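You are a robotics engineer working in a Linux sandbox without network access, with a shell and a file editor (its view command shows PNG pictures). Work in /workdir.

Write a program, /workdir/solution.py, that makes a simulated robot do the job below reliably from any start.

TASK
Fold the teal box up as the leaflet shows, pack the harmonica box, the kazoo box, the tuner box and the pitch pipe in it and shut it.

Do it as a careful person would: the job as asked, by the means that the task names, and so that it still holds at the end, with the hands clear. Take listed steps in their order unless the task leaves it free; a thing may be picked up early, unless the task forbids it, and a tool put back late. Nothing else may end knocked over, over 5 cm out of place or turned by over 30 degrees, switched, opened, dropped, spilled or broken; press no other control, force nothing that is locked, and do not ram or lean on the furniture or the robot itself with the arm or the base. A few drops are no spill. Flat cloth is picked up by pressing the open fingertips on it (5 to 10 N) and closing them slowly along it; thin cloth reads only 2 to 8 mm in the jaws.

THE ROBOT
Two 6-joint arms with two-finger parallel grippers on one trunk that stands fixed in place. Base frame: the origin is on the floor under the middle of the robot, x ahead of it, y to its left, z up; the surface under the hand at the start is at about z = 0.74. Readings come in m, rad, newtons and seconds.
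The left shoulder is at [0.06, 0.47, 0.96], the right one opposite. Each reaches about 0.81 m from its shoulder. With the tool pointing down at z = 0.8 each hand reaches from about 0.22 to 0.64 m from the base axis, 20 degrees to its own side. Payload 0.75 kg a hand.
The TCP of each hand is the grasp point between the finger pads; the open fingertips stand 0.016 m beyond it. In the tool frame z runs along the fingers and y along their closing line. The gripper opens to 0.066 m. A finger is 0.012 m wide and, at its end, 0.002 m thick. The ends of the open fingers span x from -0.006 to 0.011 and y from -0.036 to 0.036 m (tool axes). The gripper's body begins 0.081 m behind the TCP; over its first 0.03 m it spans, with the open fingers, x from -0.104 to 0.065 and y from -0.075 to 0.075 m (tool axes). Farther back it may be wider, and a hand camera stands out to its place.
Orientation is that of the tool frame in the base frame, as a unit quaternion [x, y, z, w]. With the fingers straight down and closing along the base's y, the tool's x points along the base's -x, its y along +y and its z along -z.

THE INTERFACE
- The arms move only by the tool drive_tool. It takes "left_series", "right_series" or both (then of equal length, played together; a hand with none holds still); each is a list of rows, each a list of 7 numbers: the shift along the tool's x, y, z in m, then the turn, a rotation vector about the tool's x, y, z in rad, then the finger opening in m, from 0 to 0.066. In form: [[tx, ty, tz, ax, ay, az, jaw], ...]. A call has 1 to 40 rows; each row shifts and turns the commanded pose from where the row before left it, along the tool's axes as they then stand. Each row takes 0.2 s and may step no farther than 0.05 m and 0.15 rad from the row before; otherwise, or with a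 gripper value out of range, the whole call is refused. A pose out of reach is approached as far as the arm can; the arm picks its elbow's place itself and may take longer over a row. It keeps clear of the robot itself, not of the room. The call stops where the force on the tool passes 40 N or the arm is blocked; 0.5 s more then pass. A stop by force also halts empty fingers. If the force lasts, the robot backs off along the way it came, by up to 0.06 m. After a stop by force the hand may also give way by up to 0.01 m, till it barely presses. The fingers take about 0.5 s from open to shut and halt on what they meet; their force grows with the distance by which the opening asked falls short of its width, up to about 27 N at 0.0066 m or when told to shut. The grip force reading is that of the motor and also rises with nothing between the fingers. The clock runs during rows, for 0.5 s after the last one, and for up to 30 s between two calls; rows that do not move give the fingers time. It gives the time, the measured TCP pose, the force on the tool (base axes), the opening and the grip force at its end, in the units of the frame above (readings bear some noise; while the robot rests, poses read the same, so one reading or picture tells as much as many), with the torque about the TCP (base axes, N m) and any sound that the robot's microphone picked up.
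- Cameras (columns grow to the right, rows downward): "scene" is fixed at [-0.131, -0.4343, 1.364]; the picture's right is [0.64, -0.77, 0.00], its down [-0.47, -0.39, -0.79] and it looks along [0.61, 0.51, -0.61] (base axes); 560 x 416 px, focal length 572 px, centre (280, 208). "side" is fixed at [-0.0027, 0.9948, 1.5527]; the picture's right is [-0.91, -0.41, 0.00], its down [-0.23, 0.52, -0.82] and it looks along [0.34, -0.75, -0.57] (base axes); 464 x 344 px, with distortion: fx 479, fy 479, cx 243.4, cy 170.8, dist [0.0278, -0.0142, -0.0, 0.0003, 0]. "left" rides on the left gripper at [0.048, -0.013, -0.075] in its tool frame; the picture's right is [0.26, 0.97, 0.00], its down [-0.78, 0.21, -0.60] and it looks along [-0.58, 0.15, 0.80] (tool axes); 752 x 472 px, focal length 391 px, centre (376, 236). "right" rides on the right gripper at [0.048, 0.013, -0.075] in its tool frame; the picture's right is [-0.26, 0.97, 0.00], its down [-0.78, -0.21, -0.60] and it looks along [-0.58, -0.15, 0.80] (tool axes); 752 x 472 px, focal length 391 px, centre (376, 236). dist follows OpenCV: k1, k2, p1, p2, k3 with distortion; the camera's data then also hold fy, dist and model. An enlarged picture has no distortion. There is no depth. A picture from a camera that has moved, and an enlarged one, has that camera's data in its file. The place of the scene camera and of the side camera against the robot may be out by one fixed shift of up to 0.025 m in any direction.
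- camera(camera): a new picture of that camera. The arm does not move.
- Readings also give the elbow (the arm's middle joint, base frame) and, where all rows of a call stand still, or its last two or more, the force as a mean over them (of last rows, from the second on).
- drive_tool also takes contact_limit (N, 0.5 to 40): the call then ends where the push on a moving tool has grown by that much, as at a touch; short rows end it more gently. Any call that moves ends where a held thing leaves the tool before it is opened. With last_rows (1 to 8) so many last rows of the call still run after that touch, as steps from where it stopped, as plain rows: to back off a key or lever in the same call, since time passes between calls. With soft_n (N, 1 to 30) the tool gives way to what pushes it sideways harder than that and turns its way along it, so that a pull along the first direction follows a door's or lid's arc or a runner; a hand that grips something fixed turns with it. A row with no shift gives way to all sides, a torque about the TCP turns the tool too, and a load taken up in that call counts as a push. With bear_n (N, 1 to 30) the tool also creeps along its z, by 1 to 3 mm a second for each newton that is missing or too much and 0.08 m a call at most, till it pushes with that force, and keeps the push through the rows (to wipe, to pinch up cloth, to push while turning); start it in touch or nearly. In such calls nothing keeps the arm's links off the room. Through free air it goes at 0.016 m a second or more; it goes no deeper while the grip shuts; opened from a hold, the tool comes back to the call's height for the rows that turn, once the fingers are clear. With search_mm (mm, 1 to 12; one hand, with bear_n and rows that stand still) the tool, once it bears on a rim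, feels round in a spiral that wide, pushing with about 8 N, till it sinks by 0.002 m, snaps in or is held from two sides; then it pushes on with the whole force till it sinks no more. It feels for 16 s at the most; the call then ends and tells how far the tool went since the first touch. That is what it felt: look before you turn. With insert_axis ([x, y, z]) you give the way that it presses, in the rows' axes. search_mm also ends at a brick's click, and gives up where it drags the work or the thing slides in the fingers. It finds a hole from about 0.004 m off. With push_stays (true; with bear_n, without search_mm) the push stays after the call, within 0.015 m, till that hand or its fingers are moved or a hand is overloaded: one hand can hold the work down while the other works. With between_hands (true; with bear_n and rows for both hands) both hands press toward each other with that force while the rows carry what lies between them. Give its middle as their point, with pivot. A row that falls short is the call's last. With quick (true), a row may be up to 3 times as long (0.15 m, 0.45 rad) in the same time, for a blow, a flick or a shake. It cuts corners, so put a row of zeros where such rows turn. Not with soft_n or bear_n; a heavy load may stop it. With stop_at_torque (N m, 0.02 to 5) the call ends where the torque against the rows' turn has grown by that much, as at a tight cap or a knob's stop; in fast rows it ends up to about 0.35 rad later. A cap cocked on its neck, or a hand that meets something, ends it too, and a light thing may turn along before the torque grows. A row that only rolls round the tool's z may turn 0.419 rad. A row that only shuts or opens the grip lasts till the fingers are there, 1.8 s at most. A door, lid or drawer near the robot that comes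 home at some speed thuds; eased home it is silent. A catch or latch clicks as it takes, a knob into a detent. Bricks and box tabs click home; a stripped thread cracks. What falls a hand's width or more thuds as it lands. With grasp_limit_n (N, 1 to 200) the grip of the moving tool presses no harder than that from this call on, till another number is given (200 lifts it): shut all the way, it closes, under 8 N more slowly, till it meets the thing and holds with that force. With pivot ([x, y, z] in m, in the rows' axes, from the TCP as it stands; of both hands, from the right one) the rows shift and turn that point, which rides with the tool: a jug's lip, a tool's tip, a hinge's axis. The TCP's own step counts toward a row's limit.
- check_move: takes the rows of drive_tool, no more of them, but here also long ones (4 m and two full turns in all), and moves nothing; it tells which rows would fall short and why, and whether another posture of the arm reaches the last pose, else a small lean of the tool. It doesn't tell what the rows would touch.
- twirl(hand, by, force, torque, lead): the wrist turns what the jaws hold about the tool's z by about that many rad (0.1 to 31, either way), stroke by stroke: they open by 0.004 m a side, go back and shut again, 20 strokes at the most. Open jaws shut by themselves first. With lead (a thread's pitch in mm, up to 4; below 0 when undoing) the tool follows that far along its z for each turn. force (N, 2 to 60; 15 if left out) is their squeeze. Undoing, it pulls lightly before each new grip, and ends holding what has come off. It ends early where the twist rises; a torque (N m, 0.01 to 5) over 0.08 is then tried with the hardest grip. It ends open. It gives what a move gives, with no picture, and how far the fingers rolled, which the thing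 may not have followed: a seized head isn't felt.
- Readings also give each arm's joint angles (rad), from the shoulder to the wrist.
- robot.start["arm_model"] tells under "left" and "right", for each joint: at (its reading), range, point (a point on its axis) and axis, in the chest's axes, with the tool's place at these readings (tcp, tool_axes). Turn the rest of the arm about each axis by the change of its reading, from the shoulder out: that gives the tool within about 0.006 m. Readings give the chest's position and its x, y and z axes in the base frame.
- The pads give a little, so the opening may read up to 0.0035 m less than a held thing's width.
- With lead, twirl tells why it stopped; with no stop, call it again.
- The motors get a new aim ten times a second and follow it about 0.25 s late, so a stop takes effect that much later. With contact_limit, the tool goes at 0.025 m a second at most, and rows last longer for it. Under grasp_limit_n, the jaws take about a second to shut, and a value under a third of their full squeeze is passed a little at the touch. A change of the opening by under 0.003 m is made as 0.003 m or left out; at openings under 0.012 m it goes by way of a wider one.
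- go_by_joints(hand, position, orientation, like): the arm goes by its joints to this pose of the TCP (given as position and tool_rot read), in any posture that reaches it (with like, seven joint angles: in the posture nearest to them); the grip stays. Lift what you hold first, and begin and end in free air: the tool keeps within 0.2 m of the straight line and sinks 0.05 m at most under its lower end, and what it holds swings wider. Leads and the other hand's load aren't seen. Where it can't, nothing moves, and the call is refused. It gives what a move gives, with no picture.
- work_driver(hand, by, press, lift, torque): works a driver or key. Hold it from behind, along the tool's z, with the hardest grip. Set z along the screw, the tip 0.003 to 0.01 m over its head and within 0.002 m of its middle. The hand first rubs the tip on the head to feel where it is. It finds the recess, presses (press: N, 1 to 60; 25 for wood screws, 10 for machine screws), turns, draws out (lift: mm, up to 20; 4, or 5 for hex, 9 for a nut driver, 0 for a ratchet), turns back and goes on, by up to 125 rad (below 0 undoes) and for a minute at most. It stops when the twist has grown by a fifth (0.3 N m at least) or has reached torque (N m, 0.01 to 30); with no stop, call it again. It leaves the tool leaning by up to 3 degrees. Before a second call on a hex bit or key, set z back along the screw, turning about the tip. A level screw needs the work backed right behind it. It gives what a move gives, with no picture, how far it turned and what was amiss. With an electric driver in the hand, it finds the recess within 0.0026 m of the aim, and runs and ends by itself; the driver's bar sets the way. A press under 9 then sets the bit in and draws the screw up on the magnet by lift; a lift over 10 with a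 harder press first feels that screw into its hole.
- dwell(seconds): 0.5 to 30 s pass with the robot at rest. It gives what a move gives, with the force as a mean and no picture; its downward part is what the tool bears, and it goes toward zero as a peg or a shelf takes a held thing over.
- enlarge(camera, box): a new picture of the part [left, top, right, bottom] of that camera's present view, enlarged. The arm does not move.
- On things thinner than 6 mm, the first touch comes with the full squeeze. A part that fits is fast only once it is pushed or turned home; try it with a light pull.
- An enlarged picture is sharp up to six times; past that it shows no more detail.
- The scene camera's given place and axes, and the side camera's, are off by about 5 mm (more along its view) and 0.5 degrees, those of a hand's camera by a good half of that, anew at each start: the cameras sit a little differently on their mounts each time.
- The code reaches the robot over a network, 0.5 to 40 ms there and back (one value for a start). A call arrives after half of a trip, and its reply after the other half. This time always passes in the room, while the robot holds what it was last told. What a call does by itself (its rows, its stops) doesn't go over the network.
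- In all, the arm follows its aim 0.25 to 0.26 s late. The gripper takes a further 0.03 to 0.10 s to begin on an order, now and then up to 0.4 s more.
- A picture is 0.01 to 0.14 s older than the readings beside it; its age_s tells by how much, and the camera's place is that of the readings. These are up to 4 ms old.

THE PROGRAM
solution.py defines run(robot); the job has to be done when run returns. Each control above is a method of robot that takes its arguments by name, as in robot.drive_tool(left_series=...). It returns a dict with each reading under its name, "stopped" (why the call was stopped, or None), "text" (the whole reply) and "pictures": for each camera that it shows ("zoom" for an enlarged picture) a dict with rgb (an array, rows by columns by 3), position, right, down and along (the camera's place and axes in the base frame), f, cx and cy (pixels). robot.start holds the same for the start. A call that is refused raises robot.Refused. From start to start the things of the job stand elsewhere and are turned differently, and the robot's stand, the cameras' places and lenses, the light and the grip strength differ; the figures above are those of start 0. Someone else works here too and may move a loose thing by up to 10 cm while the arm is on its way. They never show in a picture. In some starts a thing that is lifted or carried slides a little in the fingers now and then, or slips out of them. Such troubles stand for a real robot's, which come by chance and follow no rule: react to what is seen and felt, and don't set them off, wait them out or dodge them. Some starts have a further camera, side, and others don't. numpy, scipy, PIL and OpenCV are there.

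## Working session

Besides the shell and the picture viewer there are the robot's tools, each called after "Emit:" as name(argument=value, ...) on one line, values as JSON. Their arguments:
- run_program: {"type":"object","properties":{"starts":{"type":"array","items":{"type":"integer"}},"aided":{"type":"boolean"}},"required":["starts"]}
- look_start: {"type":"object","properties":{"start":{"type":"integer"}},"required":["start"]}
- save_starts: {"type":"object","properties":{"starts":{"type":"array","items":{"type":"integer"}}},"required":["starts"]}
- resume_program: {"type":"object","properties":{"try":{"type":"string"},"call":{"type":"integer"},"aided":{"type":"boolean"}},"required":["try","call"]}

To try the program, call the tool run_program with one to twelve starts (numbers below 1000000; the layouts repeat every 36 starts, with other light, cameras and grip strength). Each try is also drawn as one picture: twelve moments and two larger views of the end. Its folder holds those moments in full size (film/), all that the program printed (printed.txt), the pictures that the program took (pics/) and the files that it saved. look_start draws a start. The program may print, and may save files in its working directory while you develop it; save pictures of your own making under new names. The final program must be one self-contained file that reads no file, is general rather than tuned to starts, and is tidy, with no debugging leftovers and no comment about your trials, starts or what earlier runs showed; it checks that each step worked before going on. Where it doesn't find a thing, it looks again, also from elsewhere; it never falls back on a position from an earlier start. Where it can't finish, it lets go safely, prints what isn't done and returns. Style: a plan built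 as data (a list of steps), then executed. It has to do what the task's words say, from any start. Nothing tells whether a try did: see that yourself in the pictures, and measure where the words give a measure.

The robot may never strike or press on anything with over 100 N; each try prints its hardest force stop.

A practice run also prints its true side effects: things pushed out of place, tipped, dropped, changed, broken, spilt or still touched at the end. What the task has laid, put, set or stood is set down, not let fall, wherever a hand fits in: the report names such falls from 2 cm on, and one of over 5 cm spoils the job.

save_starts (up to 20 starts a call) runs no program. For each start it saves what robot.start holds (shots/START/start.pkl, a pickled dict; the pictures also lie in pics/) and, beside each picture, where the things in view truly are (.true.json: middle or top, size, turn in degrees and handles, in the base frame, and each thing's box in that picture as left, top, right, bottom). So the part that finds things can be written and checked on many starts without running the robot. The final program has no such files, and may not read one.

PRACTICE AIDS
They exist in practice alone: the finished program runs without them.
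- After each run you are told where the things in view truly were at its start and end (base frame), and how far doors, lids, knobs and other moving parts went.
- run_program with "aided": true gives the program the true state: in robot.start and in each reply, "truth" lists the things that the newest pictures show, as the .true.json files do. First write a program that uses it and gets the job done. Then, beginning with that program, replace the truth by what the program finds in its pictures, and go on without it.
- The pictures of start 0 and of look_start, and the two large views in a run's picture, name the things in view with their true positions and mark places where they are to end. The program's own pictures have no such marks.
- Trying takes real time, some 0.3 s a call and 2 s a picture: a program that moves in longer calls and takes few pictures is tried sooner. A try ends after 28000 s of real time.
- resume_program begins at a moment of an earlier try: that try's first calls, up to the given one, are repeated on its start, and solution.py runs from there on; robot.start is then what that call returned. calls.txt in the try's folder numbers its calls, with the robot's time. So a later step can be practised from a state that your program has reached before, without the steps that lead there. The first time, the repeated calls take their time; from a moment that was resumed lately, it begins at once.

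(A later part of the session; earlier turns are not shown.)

```bash
cd /workdir; sed -n 600,1169p job.py
```

```text
        return F.at(u, 0, z) - R @ [0.002 + 0.005 * corner, 0, 0.016], R, 0, F.R @ [push[0], 0, -push[1]]

    def under(wall, top, inner, depth, tilt, inward=0, down=0, clear=0):
        total = wall + top + inner
        slope, corner = min(180 - total, 73 + tilt), np.sign(180 - tilt - total)
        spot = front_section(wall, top, inner, 46.8)[-1] - (depth + 5 - 5 * corner) * np.array([cos(slope), sin(slope)])
        return on(*(spot + clear * np.array([-sin(slope), cos(slope)])), tilt, (inward, down), corner)

    def follow(keys):
        for pair in zip(keys, keys[1:]):
            job.move('right', *[under(*key) for key in between(pair, 6)])
            job.state('  up %d,%d' % tuple(pair[1][:2]), job.felt('right'))  #D

    job.bear('left', anchor, 4, 23, 86)
    job.go('right', on(min(-50, front_section(wall, top, 0, 46.8)[-1, 0] - 14), 70 + wall, 25))
    while True:
        edge = front_section(wall, top, 0, 46.8)[-1]
        depth = min(20, edge[1] - 6)
        first = (wall, top, 0, depth, 25, 0, 0)
        job.move('right', under(*first, 14) if wall + top > 75 else on(edge[0] - 14, edge[1] - depth, 25))
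        job.settle('right')
        job.move('right', under(*first))
        if depth > 17:
            break
        follow([first, (wall + 14, top + 19, 9, depth, 28, 2, -2), (42, top + 18, 8, depth, 30, 2, -1), (16, top + 2, 0, depth, 25, 0, 0)])
        wall, top = 15, top + 2
        job.move('right', on(*(front_section(wall, top, 0, 46.8)[-1] - [20, depth]), 25))
    more = next((more for more in range(0, 12, 2) if job.can('right', [under(89, 86, 10, depth, 40 + more)], 0.02)), 12)
    top = min(top + 16, 78)
    follow([first, (min(wall + 26, 72), top, 6, depth, 32, 4, -1), (88, top, 6, depth, 45, 4, 0),
            (87, max(55, top + 4), 9, depth, 43 + more / 2, 3, 4), (84, 84, 10, depth, 40 + more, -1, 8)])
    job.move('left', STILL, anchor(16))
    job.freeze('right', 3)


def curl_inner_wall(job):
    """The left hand takes the front over from the right one, rolls the inner wall down and squeezes it home."""
    box = job.box
    job.move('left', (box.at(-30, 45, 85),), (box.at(20, 45, 90),), (box.at(20, 20, 110), box.R @ DOWN, OPEN))
    job.stir(0.005)
    job.expect(FRONT_HELD)
    job.look('left')
    job.expect(FRONT_AJAR[2])
    box = job.box
    fork, clicks = Fork(job, box.sub(66, -76.5, 90), 1), job.clicks

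    def on(wall, top, inner, lean, clear, down, higher=0):
        P = front_section(wall, top, inner, 30)
        d = (P - P[-1]).T
        depth, width = np.array([sin(lean), cos(lean)]) @ d, np.array([-cos(lean), sin(lean)]) @ d
        span = (width - TAPER * depth)[depth >= -1].max()
        return fork.mark(1, P[-1, 0], P[-1, 1] + higher, lean, span + max(clear, 0), span + clear, (0, down))

    def astride(lean, gap, z, jaw, down=0):
        depth = (51 - z) / cos(lean) - gap * sin(lean)
        return fork.mark(1, -1.5 + (gap + TAPER * depth) * cos(lean) - depth * sin(lean), z, lean, gap, jaw, (0, down))

    keys = [(89, 78, 8, -16, 8, 0), (88, 82, 10, -16, 1, 5), (85, 84, 10, -16, 0, 6), (87, 90, 20, -5, 0, 8), (88, 90, 34, 0, -2, 9),
            (90, 90, 52, 9, -4, 7)]
    fork.move((box.at(66, 20, 100), fork.mark(0, 0, 0, 5, 0)[1], 0.04))
    job.snap(), job.state('  freed', job.felt('right'))  #D
    fork.move(on(*keys[0], 35), on(*keys[0], 14))
    job.settle('left')
    job.snap(), job.state('  above', job.felt('right'))  #D
    fork.move(on(*keys[0]), *[on(*key) for key in between(keys[:2], 4)], grasp_limit_n=200)
    job.snap(), job.state('  taken', 'gap %.1f %s %s' % (job.gap('left'), job.felt('left'), job.felt('right')))  #D
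    job.rise('right', 0.018)
    job.move('right', (job.arm['right'].target()[0] + box.R @ [-0.02, -0.07, 0.04],))
    job.park('right')
    for attempt in range(3):
        fork.move(*[on(*key) for key in between([keys[1], (85 - 3 * attempt, *keys[2][1:])], 3)])
        job.state('  eased', 'gap %.1f' % job.gap('left'))  #D
        fork.move(*[on(*key) for key in between(keys[2:], 5)])
        job.state('  down', 'z %.1f' % fork.tip(1)[1])  #D
        if fork.tip(1)[1] < 36:
            break
        fork.move(*[on(*key) for key in between(keys[:0:-1], 2)])
    else:
        raise Failed('the inner wall catches on the ears')
    for _ in range(5):
        job.state('  curl', 'gap %.1f' % job.gap('left'))  #D
        gap = job.gap('left')
        if gap < 12:
            break
        fork.move(astride(16, gap + 3, 8, gap + 3), astride(16, gap + 3, 8, gap + 3))
        fork.move(*[astride(16 - 11 * u, max(9, gap - 12 * u), 8 + 4 * u, 0) for u in np.linspace(0, 1, 7)])
    for down in (6, 14, 22):
        fork.move(astride(5, job.gap('left'), 10, 0), astride(16, job.gap('left'), 8, 0, down))
        job.state('  seat', 'gap %.1f' % job.gap('left'))  #D
        if job.clicks > clicks:
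            break
    p, R = job.arm['left'].target()
    fork.move((p, R, 0.016, np.zeros(3)), (p, R, 0.03), (p, R, 0.05), (p + 0.07 * UP, fork.mark(0, 0, 0, 0, 0)[1]))


def front_state(wall, inner, sides, ears):
    return {'front wall': wall, 'inner wall': inner, 'left side': sides, 'right side': sides, 'left front ear': ears, 'right front ear': ears}


FRONT_SHUT = front_state((90, 2), (179, 3), (89, 2), (90, 1))
FRONT_HELD = front_state((85, 4), (100, 10), (87, 4), (91, 4))
FRONT_AJAR = [front_state((wall, 12), (inner, 15), (80, 5), (79, 6)) for wall, inner in ((20, 20), (45, 45), (45, 85))]


def close_front(job):
    job.inspect('left', (0, -115, 20), 'front wall', 'inner wall', height=110, heading=0)
    box, wall, top = job.box, job.angle('front wall'), job.angle('inner wall')
    if wall > 82 and top > 168:
        return
    job.expect(FRONT_AJAR[1])
    push_front_over(job, box, wall, top)
    job.snap()  #D
    curl_inner_wall(job)
    job.stir()
    job.tell('left', (0, -80, 30), 130, FRONT_SHUT, *FRONT_AJAR)
    job.inspect('left', (0, -75, 30), 'front wall', height=110, heading=0)
    if job.angle('front wall') < 82 or job.angle('inner wall') < 168:
        raise Failed('the inner wall is not in its slots')


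def seat_tabs(job):
    """Press the wall top flat, which drives the tabs home."""
    box = job.box
    R = box.R @ Rz(-90) @ DOWN

    for x in (53, -53):
        job.bear('left', lambda z, push=0, pace=None: (tcp(box.at(x, -72.5, z), R), R, 0, -push * UP, pace), 52, 29, 30)
        job.rise('left', 0.03)
    job.stir(0.001)
    job.inspect('left', (0, -75, 30), 'front wall', height=110, heading=0)
    if job.angle('front wall') < 82:
        raise Failed('the front wall has sprung open')


def pin(job, box, x):
    """The right fingertips hold the box down by its wall top."""
    R = box.R @ Rz(75) @ Ry(-40) @ DOWN

    def on(z, push=0, pace=None):
        return box.at(x, -73, z) - R @ [0.007, 0, 0.016], R, 0, -push * UP, pace
    job.bear('right', on, 51, 17, 40)


def unpin(job):
    job.rise('right', 0.06)
    job.park('right')


def sweep_ear(job, sx, wanted=85.5):
    """Push a back ear round with the shut fingertips."""
    name = SIDE[sx] + 'back ear'

    def on(a, z=33, clear=0):
        along, out = np.array([-sx * sin(a), cos(a)]), np.array([sx * cos(a), sin(a)])
        R = box.R @ DOWN
        return tcp(box.at(*(np.array([96.5 * sx, 73.3]) + 38 * along + (12 + clear) * out), z), R), R, 0

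    for goal in (173, 176, 179, None):
        job.inspect('left', (sx * 85, 80, 25), name, height=100, heading=-60)
        box, start = job.box, job.angle(name)
        if start > (wanted if goal else 84):
            return
        if goal is None:
            raise Failed('the %s springs back' % name)
        pin(job, box, 20)
        job.go('left', on(start, 85, 7))
        job.move('left', on(start, 56, 7))
        job.settle('left')
        job.move('left', on(start, 33, 7), *[on(a) for a in np.linspace(start, goal, 2 + int((goal - start) / 9))])
        job.state('  swept')  #D
        job.move('left', *[on(a) for a in np.linspace(goal, 82, 8)], on(82, 85))
        unpin(job)
        job.stir()
        job.expect({name: (86, 10)})


# ---- the back and the lid ----

def back_section(wall, lid, flap, r, off=1.5):
    """A point r along the flap, off from its middle toward its outer face, in the box's y and z."""
    def along(a):
        return np.array([cos(a), sin(a)])
    return [76.5, 1.5] + 48 * along(wall) + 143 * along(wall + lid) + r * along(wall + lid + flap) + off * along(wall + lid + flap - 90)


def lid_state(wall, lid, flap):
    return {'back wall': wall, 'lid': lid, 'lid flap': flap}


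LID_SHUT = lid_state((88, 3), (92, 4), (87, 3))
LID_AJAR = [lid_state((wall, 10), (lid, 12), (flap, 10)) for wall, lid, flap in ((45, 10, 55), (45, 40, 62), (70, 50, 62), (85, 75, 90))]
BACK_OPEN = [{'back wall': (wall, 8), 'lid': (lid, 4 + lid / 5)} for wall, lid in ((32, 1), (22, 18), (8, 38), (2, 1))]


def raise_back(job):
    """Lift the lid by its flap, then get the fingertips under it and push the back wall upright."""
    job.inspect('left', (0, 230, 30), 'lid flap', height=130, heading=0)
    box, flap = job.box, job.angle('lid flap')
    fork, R = Fork(job, box.sub(0, 0, -90), -1), box.R @ Rx(-50) @ Rz(-90) @ DOWN

    def on(wall, lid, bent, gap, r=20):
        y, z = back_section(wall, lid, bent, r, 0)
        return fork.mark(0, -y, z, wall + lid + bent - 90, gap)

    def under(wall, radius, push=0):
        P = box.at(10, 76.5 + radius * cos(wall), 1.5 + radius * sin(wall))
        return P - R @ [-0.005, 0, 0.016], R, 0, box.R @ [0, -push * sin(wall), push * cos(wall)]

    def lift():
        y, held = back_section(0, 0, flap, 22, 0)[0], max(flap, 58)
        job.go('left', fork.mark(0, -y, 90, -25, 50))
        fork.move(fork.mark(0, -y, 55, -25, 50))
        job.settle('left')
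        fork.move(fork.mark(0, 3 - y, 22, -25, 50))
        fork.move(on(0, 0, held, 0), on(0, 0, held, 0), grasp_limit_n=200)
        keys = [(0, 0, held), (22, 8, flap), (62, 6, flap - 10), (24, 0, flap)]
        fork.move(*[on(*key, 0) for key in between(keys[:3], 6)], holding=True)
        job.state('  lifted', 'gap %.1f' % job.gap('left'))  #D
        fork.move(*[on(*key, 0) for key in between(keys[2:], 6)], on(24, 0, flap, 45), on(24, 0, flap, 45), on(24, 0, flap, 45, 70))
        job.state('  lowered')  #D

    pin(job, box, 10)
    if back_section(job.angle('back wall'), job.angle('lid'), 0, 0)[1] < 50:
        lift()
    job.go('left', under(32, 270))
    job.move('left', under(12, 215), under(12, 170))
    job.move('left', *[under(*key) for key in between([(12, 170, 0), (50, 170, 2), (96, 168, 2)], 6)])
    job.state('  upright')  #D
    job.move('left', *[under(*key) for key in between([(96, 168, 2), (30, 170, 0)], 8)], under(30, 240))
    job.park('left')
    unpin(job)
    job.stir()
    job.tell('right', (0, 60, 30), 130, *BACK_OPEN)
    job.inspect('right', (0, 60, 30), 'back wall', 'lid', height=130)
    if job.angle('back wall') < 15:
        job.park('right')
        for sx in SIDE:
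            sweep_ear(job, sx, 88)
        raise Failed('the back wall has not risen')


def shut_lid(job):
    """The left hand brings the lid over; the right one bends the flap in and presses the lid home."""
    job.inspect('right', (0, 60, 30), 'back wall', 'lid', height=130)
    job.park('right')
    box, wall, lid, flap, x = job.box, job.angle('back wall') - 8, job.angle('lid'), job.angle('lid flap'), -20
    R, across = box.R @ Rx(40) @ DOWN, np.array([cos(40), sin(40)])

    def left(P, push=(0, 0, 0), pace=None, tilt=40, jaw=0.06):
        Q = box.R @ Rx(-tilt) @ Rz(90) @ DOWN
        return tcp(box.at(*P), Q), Q, jaw, box.R @ push, pace

    def on_lid(wall, lid, clear=0):
        a = wall + lid
        tilt = np.interp(a, [100, 140], [55, 48])
        spot = back_section(wall, lid, 0, -28, 1.5 + 5 * abs(cos(a - tilt)) + clear)
        return left((38, *spot), 2 * np.array([0, -sin(a), cos(a)]), None, tilt, 0)

    def right(middle, push=(0, 0)):
        return tcp(box.at(x, *middle), R), R, 0.031, box.R @ [0, *push]

    def astride(lid, bent, inward=0, down=0, clear=0):
        return right(back_section(90, lid, bent, 19) + 16.5 * across + clear * np.array([-sin(40), cos(40)]), (inward, -down))

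    def tuck(keys, more=0):
        job.both(*zip(*[(left((x, 82 - more, 42), (0, -key[2], 0)), astride(*key)) for key in between(keys, 4)]))
        job.state('  tuck', 'left %.1f miss %s' % (box.local(job.tip('left'))[1], (1000 * box.R.T @ (job.arm['right'].target()[0] - job.arm['right'].pose()[0])).round(1)))  #D
        return 1000 * (job.arm['right'].pose()[0] - job.arm['right'].target()[0])[2]

    def pressing(y, z, gap, down):
        Q = box.R @ Rx(22) @ DOWN
        return tcp(box.at(x, y, z), Q, 1, gap / 1000), Q, gap / 1000, -down * UP, 0.005

    def bring_over():
        pin(job, box, 20)
        start = on_lid(wall, lid)
        job.go('left', (start[0] + box.R @ [0, 0.05, 0.09], *start[1:3]))
        job.move('left', (start[0] + box.R @ [0, 0.03, 0],), start)
        keys = [(wall, lid), (max(wall, 60), lid + 4), (90, min(lid + 10, 53)), (90, 53)]
        job.move('left', *[on_lid(*key) for key in between(keys, 5)])
        job.state('  over')  #D
        job.move('right', STILL, (job.arm['right'].target()[0] + box.R @ [0, -0.04, 0.025],), right((-130, 130)), astride(54, flap, clear=18))
        job.settle('right')
        job.move('right', astride(54, flap), astride(55, flap + 8, 0, 1), astride(56, flap + 16, 1, 2))
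        job.state('  both')  #D
        job.move('left', on_lid(90, 54, 20), left((35, 70, 140)), left((20, 110, 80)), left((x, 100, 42)))

    def tuck_flap():
        tuck([(56, flap + 16, 1, 2), (60, 92, 4, 3), (66, 118, 6, 3)])
        more = np.clip(box.local(job.tip('left'))[1] - 83, 0, 8)
        for _ in range(3):
            if tuck([(66, 118, 6, 3), (76, 114, 6, 3), (81, 104, 5, 3)], more) < 5:
                break
            more += 3
            tuck([(78, 110, 5, 3), (66, 118, 6, 2)], more)
        job.both([left((x, 82, 42))], [pressing(-37, 75, 31, 2), pressing(-38, 75, 46, 2), *[pressing(-39, 75, 62, 2)] * 2])
        job.state('  opened')  #D

    tucked = wall + lid > 152
    if tucked:
        job.go('left', left((x, 110, 110)))
        job.move('left', left((x, 100, 42)))
    else:
        job.expect(LID_AJAR[1])
        bring_over()
    job.settle('left')
    job.move('left', left((x, 82, 42), pace=0.006))
    job.state('  behind')  #D
    if tucked:
        job.go('right', pressing(-39, 100, 62, 0))
    else:
        tuck_flap()
    job.both([left((x, 82, 42), pace=0.001), left((x, 79, 42), (0, -2, 0), 0.001)], [pressing(-42, 51, 62, 8)])
    job.state('  pressed', 'tip %s' % box.local(job.tip('right', 1)).round(1))  #D
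    job.move('left', left((x, 100, 42)), left((0, 110, 100)))
    job.rise('right', 0.06)
    job.park('left', 'right')
    job.stir()
    job.expect({'left lid wing': (91, 3), 'right lid wing': (91, 3)})
    job.tell('left', (0, 20, 50), 200, LID_SHUT, *LID_AJAR)
    job.park('left')
    job.inspect('right', (0, 0, 30), 'lid', height=180)
    job.park('right')
    if job.angle('back wall') + job.angle('lid') < 175:
        raise Failed('the lid stands open')


# ---- the goods ----

# Width, length and height (mm), the colour to go by, the place in the box, how far the hand may lean there,
# and how far before its middle the thing is gripped.
GOODS = {'harmonica box': ((34, 108, 23), hue_score(0, 18), (53, 3), 33, 7),
         'kazoo box': ((30, 100, 22), hue_score(57, 14), (7, 3), 33, 7),
         'tuner box': ((44, 62, 22), hue_score(220, 22), (-46, 30), 33, 17),
         'pitch pipe': ((48, 48, 19), metal_score, (-46, -31), 18, 0)}


def in_box(job, p):
    return (np.abs(job.box.local(p)[:2]) < [96, 76]).all()


def resting_at(job, p, yaw):
    """The frame of a thing that lies at p: on the board, in the box or on the table."""
    return Frame(p, yaw, TABLE + (0.003 if in_box(job, p) else 0.008 * (overlap(job, p[None]) > -5)))


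def spot_good(job, name, views, near, radius, turns, cell):
    """Where a thing is in the views, or None."""
    size, score = GOODS[name][:2]
    solid, yaws = near.solid(*size), np.arange(-turns, turns + 1, 1500 * cell)
    if size[0] == size[1]:
        solid, yaws = near.all([(24 * cos(a), 24 * sin(a), size[2]) for a in range(0, 360, 15)]), [0]
    for view in views:
        for ground in (job.board.solid(300, 130, 8), job.box.solid(190, 150, 45)):
            view.paint(view.coloured_ground, ground, 1)
    shift, yaw, merit = match(views, [solid], score, near.at(0, 0, size[2]), radius, yaws, cell)
    found = resting_at(job, near.p + shift, near.yaw + yaw)
    job.report_good(name, found, merit, cell)  #D
    return found if merit > 0.3 else None


def find_good(job, name):
    """Look over the board and round about it, then closely at the thing."""
    size = GOODS[name][0]
    for wide in (0, 1, 2):
        if wide or not job.goods.get(name):
            spots = [job.board.at(x, y) for x in (-90, 90) for y in ((-90, 90) if wide else (0,))] + [job.box.p] * (wide > 0)
            views = []
            for P in spots:
                job.gaze('right', P, 190 + 30 * wide, job.heading('right', P) + 50 * (wide > 1), -5)
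                views.append(job.view('right'))
            middle = resting_at(job, job.board.p + (job.box.p - job.board.p) * 0.3 * (wide > 0), 0)
            found = [spot_good(job, name, some, middle, 0.2 + 0.07 * wide, 90, 0.004) for some in [views] + [[view] for view in views]]
            job.goods[name] = next((F for F in found if F), None)
        for _ in range(3):
            near = job.goods[name]
            if near is None:
                break
            heading = job.heading('right', near.p)
            near = Frame(near.p, heading - 90 if size[0] == size[1] else (near.yaw - heading + 160) % 180 - 160 + heading, near.p[2])
            job.gaze('right', near.at(0, 0, size[2]), 105, near.yaw + 90, -10)
            view = job.view('right')
            found = spot_good(job, name, [view], near, 0.12, 90, 0.004)
            job.goods[name] = found = found and spot_good(job, name, [view], found, 0.012, 9, 0.001)
            if found and np.linalg.norm(found.p - near.p) < 0.02 and abs(found.yaw - near.yaw) < 20:
                return found
    raise Failed('cannot find the ' + name)


def astride_good(F, tilt, z=0, gap=0, pace=None):
    R = F.R @ Rx(tilt) @ Rz(90) @ DOWN
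    return tcp(F.at(0, 0, 8 + z), R), R, min(66, gap) / 1000, None, pace


def over_wall(F):
    return 62 - 1000 * (F.p[2] - TABLE)


def least_tilt(job, F, spare=0.018):
    return next((tilt for tilt in range(0, 46, 3)
                 if job.can('right', [astride_good(F, tilt, z) for z in (0, over_wall(F))], spare)), 90)


def grip_for(job, here):
    """The most upright grip that reaches a thing, turned against it if need be; gives its frame and tilt."""
    toward = np.sign(job.heading('right', here.p) - 90 - here.yaw)
    for spare in (0.018, 0.01, 0.003):
        for skew, most in ((0, 30), (10, 33), (20, 45), (27, 45)):
            grip = here.sub(0, 0, toward * skew)
            tilt = least_tilt(job, grip, spare)
            if tilt <= most:
                return grip, tilt
    raise Failed('it is out of reach')


def take(job, size, grip, tilt):
    """Grip a thing and lift it; tells whether it is held."""
    wide = size[0] + (14 if in_box(job, grip.p) else 26)
    job.go('right', astride_good(grip, tilt, over_wall(grip), wide))
    job.move('right', astride_good(grip, tilt, 25, wide))
    job.settle('right')
    job.move('right', astride_good(grip, tilt, 0, wide, 0.012))
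    if grip.local(job.tip('right'))[2] < size[2] - 5:
        job.move('right', *[astride_good(grip, tilt)] * 2, grasp_limit_n=200)
        job.state('  gripped', 'tilt %d gap %.1f grip %.0f' % (tilt, job.gap('right'), job.last['right_grip_force']))  #D
        if 15 < job.gap('right') < size[0] + 6:
            job.move('right', astride_good(grip, tilt, over_wall(grip)), holding=True)
            return job.gap('right') > 15
    job.move('right', astride_good(grip, tilt, 4, wide), astride_good(grip, tilt, over_wall(grip), wide))
    return False


def set_down(job, there, tilt):
    """Lower what is held and let go of it, unless it is lost on the way."""
    job.move('right', astride_good(there, tilt, 28), holding=True)
    job.settle('right')
    job.move('right', astride_good(there, tilt, 5, 0, 0.012), astride_good(there, tilt, 0, 0, 0.003), holding=True)
    loose = job.gap('right') + 7
    job.move('right', *[astride_good(there, tilt, 0, loose)] * 2, astride_good(there, tilt, 25, loose, 0.012),
             astride_good(there, tilt, over_wall(there) + 10, loose))


def place_in_box(job, name):
    there = job.box.sub(*GOODS[name][2], 0)
    return Frame(there.p, there.yaw, TABLE + 0.003)


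def lies_right(job, name, found):
    size, there = GOODS[name][0], place_in_box(job, name)
    off, turned = np.abs(there.local(found.p)), abs((found.yaw - there.yaw + 90) % 180 - 90) * (size[0] != size[1])
    return off[0] + size[1] / 2 * sin(turned) < 13 and off[1] < 10


def stays_put(job):
    """Whether the left camera, posted behind the lid, still finds the box where it was."""
    before = job.box
    job.stir(0.002)
    return job.look('left') and np.linalg.norm(job.box.p - before.p) < 0.02


def pack(job, name):
    """Bring a thing to its place in the box; one that lies far away is first set down where another one lay."""
    size, _, _, steepest, before = GOODS[name]
    job.inspect('left', (0, 80, 30), height=220, heading=-90)
    for attempt in range(6):
        here = find_good(job, name)
        if lies_right(job, name, here) or (attempt > 2 and in_box(job, here.p)):
            return
        grip, tilt = grip_for(job, here.sub(0, -before, 0))
        there = place_in_box(job, name).sub(0, -before, 0)
        needed = min(least_tilt(job, there), max(steepest, least_tilt(job, there, 0.004)))
        if needed > steepest + 9:
            raise Failed('the box is out of reach')
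        stages = [F for F in job.cleared if least_tilt(job, F) < tilt - 6]
        direct = tilt <= steepest + 6 or attempt > 1 or not stages
        if not direct:
            there = min(stages, key=lambda F: least_tilt(job, F)).sub(0, -before, 0)
        if not take(job, size, grip, max(tilt, needed - 4) if direct else tilt):
            continue
        tilt = max(needed, min(tilt, steepest)) if direct else tilt
        job.travel('right', astride_good(there, tilt, over_wall(there)), holding=True)
        if job.gap('right') < 15:
            job.goods[name] = resting_at(job, job.tip('right'), here.yaw)
            continue
        if direct and not stays_put(job):
            job.go('right', astride_good(grip, tilt, over_wall(grip)))
            set_down(job, grip, tilt)
            raise Failed('the box is not where it was')
        set_down(job, there, tilt)
        job.goods[name] = there.sub(0, before, 0)
        if direct and not in_box(job, here.p):
            job.cleared.append(here)
    raise Failed('the %s does not get into the box' % name)


def check_goods(job):
    job.inspect('right', (0, 0, 20), height=130)
    view = job.view('right')
    for name in GOODS:
        found = spot_good(job, name, [view], place_in_box(job, name), 0.06, 90, 0.003)
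        if not (found and in_box(job, found.p)):
            pack(job, name)
    job.park('left')


# What is done, where the box has to stand for it, and how.
PLAN = [
    ('find the blank', None, find_blank),
    ('sight the left hand', None, calibrate, 'left'),
    ('sight the right hand', None, calibrate, 'right'),
    ('find the board', None, find_board),
    ('raise the left side', None, raise_side, -1),
    ('raise the right side', FOR_SIDE, raise_side, 1),
    ('turn the left front ear in', FOR_EARS, swing_ear, -1),
    ('turn the right front ear in', FOR_EARS, swing_ear, 1),
    ('bend the inner wall', None, bend_inner_wall),
    ('raise the front wall and roll the inner wall over', FOR_FRONT, close_front),
    ('press the tabs home', None, seat_tabs),
    ('turn the left back ear in', FOR_LID, sweep_ear, -1),
    ('turn the right back ear in', None, sweep_ear, 1),
    ('fold the left wing', None, fold_wing, -1),
    ('fold the right wing', None, fold_wing, 1),
    ('fold the flap', None, fold_flap),
    ('raise the back wall', FOR_PACKING, raise_back),
    *[('pack the ' + name, STILL_THERE, pack, name) for name in GOODS],
    ('see that all is packed', STILL_THERE, check_goods),
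    ('shut the lid', STILL_THERE, shut_lid)]
TRIES = 4


def let_go(job):
    """Open the hands a little, lift them clear and park them."""
    for hand in HANDS:
        try:
            if np.linalg.norm(job.arm[hand].pose()[0] - PARK[hand][0]) > 0.03:
                job.sync(hand)
                job.move(hand, *[(None, None, min(OPEN, job.gap(hand) / 1000 + 0.016))] * 2)
                job.rise(hand, max(0.01, TABLE + 0.15 - job.tip(hand)[2]))
                job.park(hand)
        except (Failed, Unreachable, job.robot.Refused) as trouble:
            print('The %s hand cannot go to its parking place: %s' % (hand, trouble))


def carry_out(job, place, step, *args):
    """Do one step; when it fails, clear the hands, find the box anew and try again."""
    for attempt in range(TRIES):
        try:
            if attempt and job.board:
                job.stir(0.008)
                job.inspect('left', (0, -20, 20), height=170)
                job.park('left')
            if place:
                carry(job, *place)
            return step(job, *args)
        except (Failed, Unreachable, job.robot.Refused) as trouble:
            job.trouble(trouble)  #D
            let_go(job)
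            if attempt == TRIES - 1:
                raise Failed(trouble)


def run(robot):
    job = Job(robot)
    for k, (what, place, step, *args) in enumerate(PLAN):
        try:
            carry_out(job, place, step, *args)
        except Failed as trouble:
            print('Could not %s: %s. Not done: %s.' % (what, trouble, '; '.join(entry[0] for entry in PLAN[k:])))
            return
    print('The box is folded, packed and shut.')
```

```bash
cd /workdir; cat dev.py exp.py batch.sh par.sh fr.sh mk.sh
```

```text
import pickle,os,traceback,time
_P=dict(kv.split('=') for kv in os.environ.get('PAR','').split())
def PAR(k,v): return float(_P.get(k,v))
LOG=open('log.txt','w')
def log(*a):
    print(*[np.round(x,3) if isinstance(x,(np.ndarray,float,np.floating)) else x for x in a],file=LOG); LOG.flush()
SH={'left side':'LS','right side':'RS','front wall':'FW','back wall':'BW','left front ear':'LF','right front ear':'RF','left back ear':'LB','right back ear':'RB','wall top':'WT','inner wall':'IW','lid':'LID','lid flap':'FL','left lid wing':'LW','right lid wing':'RW'}
RESCUE=False
class Dev(Job):
    def __init__(s,robot):
        s.truth={}; s.cur=set(); s.seen={}; s.n=0; s.local=getattr(robot,'local',False) is True; s.rec=[]
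        Job.__init__(s,robot)
    def note(s,r):
        for t in r.get('truth',[]): s.truth[t['name']]=t
        if 'truth' in r: s.cur={t['name'] for t in r['truth']}
        if r.get('pictures'): s.pics=r['pictures']
        if r['stopped']: log('   STOP',r['stopped'][:110])
        for l in r['text'].split('\n'):
            if l.startswith(('heard','TOUCH','CLICK')): log('   SOUND',l[:120])
        return Job.note(s,r)
    def cam(s,c):
        if not s.local: s.view(c)
    def view(s,c):
        v=Job.view(s,c); s.n+=1
        if s.local:
            v.crossings=lambda at,normal,reach:np.zeros((len(at),4)); return v
        s.rec.append(dict(camera=c,reply={k:x for k,x in s.last.items() if k not in('pictures','text')},picture={k:x for k,x in s.pics[c].items() if k!='rgb'},x=s.belief.x.copy(),P=s.belief.P.astype(np.float32)))
        return v
    def dump(s):
        if not s.local: pickle.dump(dict(rec=s.rec,gain=s.gain,start={k:x for k,x in s.robot.start.items() if k!='pictures'}),open('rec.pkl','wb'))
    def true_x(s):
        x=s.belief.x.copy()
        if 'teal box' in s.cur: t=s.truth['teal box']; x[24:27]=[*t['centre'][:2],np.radians(t['yaw'])]
        for k,n in enumerate(CREASES):
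            if 'teal box '+n in s.cur: x[27+k]=np.radians(s.truth['teal box '+n]['now'])
        return x
    def state(s,tag,extra=''):
        o=[]
        if 'teal box' in s.truth:
            t=s.truth['teal box']; at=np.array([t['centre'][0]*1000,t['centre'][1]*1000,t['yaw']])
            if np.abs(at-s.seen.get('at',0)).max()>2: s.seen['at']=at; o.append('box %d,%d,%d'%tuple(at))
            if t['tilt']: o.append('tilt%d'%t['tilt'])
        for k,v in SH.items():
            if 'teal box '+k in s.truth:
                a=s.truth['teal box '+k]['now']
                if abs(a-s.seen.get(v,0))>2.5: s.seen[v]=a; o.append('%s=%.0f'%(v,a))
        log('%.0f'%s.last['clock'],tag,*o,extra)
    def felt(s,h): a=s.arm[h]; return '%s F%s miss%s'%(h[0],np.round(s.box.R.T@s.last[h+'_ft_force']).astype(int),np.round(1000*s.box.R.T@(a.pose()[0]-a.target()[0])).astype(int))
    def snap(s):
        if 'RESUME' in globals():
            for c in s.gain:
                if c not in HANDS:
                    v=s.first[c]; u=v.pixels(s.box.at(0,-50,30))[0]; w=v.f*0.15/v.pixels(s.box.at(0,-50,30))[1]
                    s.note(s.robot.enlarge(camera=c,box=[int(max(0,u[0]-w)),int(max(0,u[1]-w*.75)),int(u[0]+w),int(u[1]+w*.75)]))
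    def trouble(s,e): s.state('TROUBLE',' | '.join('%s:%d'%(f.name,f.lineno) for f in traceback.extract_tb(e.__traceback__)[1:])+' '+repr(e)[:300])
    def tell(s,*a):
        Job.tell(s,*a)
        if s.local: s.belief.x=s.true_x()
    def look(s,hand,*creases):
        if s.local: s.belief.x=s.true_x()
        ok=Job.look(s,hand,*creases); view,fit=s.shown
        if s.local: s.belief.x=s.true_x(); s.belief.x[:24]=0; s.arm['left'].offset=s.arm['right'].offset=np.zeros(6)
        else: s.rec[-1].update(creases=creases,ok=ok)
        d=s.true_x()-s.belief.x if 'teal box' in s.cur else 0*fit.x; e=-np.degrees(d[27:41]); e[2]+=e[1]; e[1]=0; sd=np.degrees(np.sqrt(np.diag(fit.P))[27:41])
        arm=s.arm[hand]; G=np.zeros((3,47)); G[:,Belief.ARM[hand].start:Belief.ARM[hand].start+6]=arm.jacobian(arm.q)[2][:3]; G[:2,24:26]=-np.eye(2)
        s.state('look%d %s%s %d/%d'%(s.n,hand[0],'' if ok else ' BAD' if not fit.good else ' UNSEEN',fit.found.sum(),len(fit.found)),
            '| '+' '.join('%s=%.0f~%.1f'%(SH[c],s.angle(c),sd[CREASES.index(c)]) for c in creases)+' sd%.1f'%(1000*np.sqrt(np.diag(G@fit.P@G.T).max()))+
            (' err %.0f,%.0f,%.0f '%(-1000*d[24],-1000*d[25],-np.degrees(d[26]))+' '.join('%s%+.0f'%(SH[c],x) for c,x in zip(CREASES,e) if abs(x)>(2 if c in creases else 6)) if 'teal box' in s.cur and not s.local else ''))
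        if RESCUE and ok and not s.local and 'teal box' in s.cur and s.last['clock']>60:
            for c in creases:
                k=CREASES.index(c)
                if abs(e[k])>7: log('   RESCUE',c); s.expect(c,s.angle(c)-e[k],2)
        return ok
    def report_board(s):
        if 'goods board' in s.truth:
            t=s.truth['goods board']; log('board at',s.board.p[:2],s.board.yaw,'err',1000*(s.board.p[:2]-t['centre'][:2]),(s.board.yaw-t['yaw'])%180-90)
    def report_good(s,name,F,merit,cell):
        t=s.truth.get(name)
        log('   spot%d %s cell %d merit %.2f'%(s.n,name,cell*1000,merit),*(('err',(1000*(F.p[:2]-t['centre'][:2])).round(0),round((F.yaw-t['yaw'])%180-90),'z',t['centre'][2],'tilt',t['tilt']) if t else (F.p,F.yaw)))
_find_board,_spot_good=find_board,spot_good
def local_board(job):
    t=job.truth['goods board']; job.board=Frame(t['centre'],t['yaw']+90)
    for x in (-70,70): job.gaze('right',job.board.at(x,0),190,tilt=-5)
    job.park('right'); job.report_board(); job.edge=min(job.board.solid(300,130,8)[:,0].min(),job.box.all(footprint(job))[:,0].min())
def spot_good(job,name,views,near,*a):
    if not job.local: return _spot_good(job,name,views,near,*a)
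    t=job.truth[name]; return resting_at(job,np.array(t['centre']),near.yaw if 'pipe' in name else near.yaw+(t['yaw']-near.yaw)%180-90)
def run(robot):
    job,plan=resume(robot) if 'RESUME' in globals() else (Dev(robot),list(enumerate(PLAN)))
    if job.local and 'setup' in globals(): plan=setup(job,plan)
    try:
        for k,(what,place,step,*args) in [p for p in plan if p[0]<=PAR('last',LAST)]:
            if job.local and step is find_board: step=local_board
            job.seen.clear(); job.state('== %d %s'%(k,what))
            carry_out(job,place,step,*args); job.dump()
        job.seen.clear(); job.state('== END')
    except Exception as e:
        log('FAILED',' | '.join('%s:%d'%(f.name,f.lineno) for f in traceback.extract_tb(e.__traceback__)),repr(e)[:400]); job.seen.clear(); job.state('== END')
    job.dump()
    for h in HANDS: log(h,1000*job.belief.x[Belief.ARM[h]].round(4))
LAST=99
def setup(job,plan):
    first=int(PAR('first',0))
    if not first: return plan
    f={}
    if first>5: f.update(LS=PAR('S',81),RS=PAR('S',81)+2,LB=-7,RB=-10)
    if first>7: f.update(LF=77,RF=77)
    if first>10: f.update(LS=(90,82),RS=(90,82),LF=(90,77),RF=(90,77),FW=(90,45),WT=(90,50),IW=(90,55))
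    if first>12: f.update(LB=87,RB=87)
    if first>15: f.update(LW=91,RW=91,FL=52)
    if first>16: f.update(BW=33)
    f.update({k:PAR(k,0) for k in('BW','LID','LB','RB') if k in _P})
    if 'FW' in _P: f.update(FW=PAR('FW',0),WT=PAR('WT',0),IW=PAR('IW',0))
    if first>10: job.robot.latch()
    job.robot.setfold(**f); job.note(job.robot.reply()); job.belief.x=job.true_x(); job.park('right','left'); local_board(job); job.robot.trace=int(PAR('trace',0))
    return [p for p in plan if first<=p[0] and p[0] not in eval(_P.get('skip','[]'))]
# sh batch.sh "starts" : local runs, two at a time, logs in tmp/L<start>.txt
cp solution.py tmp/sol_batch.py
echo $1 | tr ' ' '\n' | xargs -P 2 -I{} sh -c 'W={} SOL=/workdir/tmp/sol_batch.py OMP_NUM_THREADS=1 OPENBLAS_NUM_THREADS=1 python3 lsim.py {} ${SEED:-0} > tmp/L{}.txt 2>&1'
for s in $1; do echo "$s: $(grep -c STOP tmp/L$s.txt) stops; $(grep -h TOUCH tmp/L$s.txt | tr -d '\n' | sed 's/SOUND//g;s/  */ /g' | cut -c1-100) $(grep '^[0-9]* == ' tmp/L$s.txt | tail -2 | head -1 | cut -c1-32) $(grep FAILED tmp/L$s.txt | cut -c8-220)"; done
# sh par.sh "tag:ENV=.. ENV=..:start" ... : local runs two at a time -> tmp/<tag>.txt
cp solution.py tmp/sol_par.py
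for a in "$@"; do echo "$a"; done | xargs -d '\n' -P 2 -I{} sh -c 'a="{}"; t=${a%%:*}; r=${a#*:}; e=${r%:*}; s=${r##*:}; eval "$e W=$t SOL=/workdir/tmp/sol_par.py OMP_NUM_THREADS=1 OPENBLAS_NUM_THREADS=1 python3 lsim.py $s > tmp/$t.txt 2>&1"'
# sh fr.sh "IW factors" START [extra CFG] : local front tests
a=""; for f in $1; do set -- "$1" "$2" "$3" "$4"; done
args=""; for f in $1; do args="$args
f$f:PAR='first=8 last=10 S=${4:-80}' BOX='(0.372,0.2,0)' CFG='IW=$f var=0 $3':$2"; done
echo "$args" | tail -n +2 | xargs -d '\n' sh par.sh
for f in $1; do echo "--$f: $(sed -n '/== 9/,$p' tmp/f$f.txt | grep -v "place\|bears\|look\|tell\|^left\|^right\|^sim" | sed 's/^[0-9]* *//; s/== 9 raise the front wall and roll the inner wall over//; s/== 10 press the tabs home/|/; s/ [LR]B=-*[0-9]*//g; s/ [lr] F\[[^]]*\]//g; s/TROUBLE.*Failed/TROUBLE/; s/STOP force \([0-9]*\).*/STOP/; s/^FAILED.*/FAILED/' | tr '\n' ';' | tr -s ' ' | sed 's/\(TROUBLE[^;]*\).*/\1/' | cut -c1-${CUT:-900})"; done
cat core.py see.py job.py dev.py exp.py > solution.py
[ -n "$1" ] && OMP_NUM_THREADS=1 OPENBLAS_NUM_THREADS=1 python3 lsim.py $1 ${2:-0}
true
```

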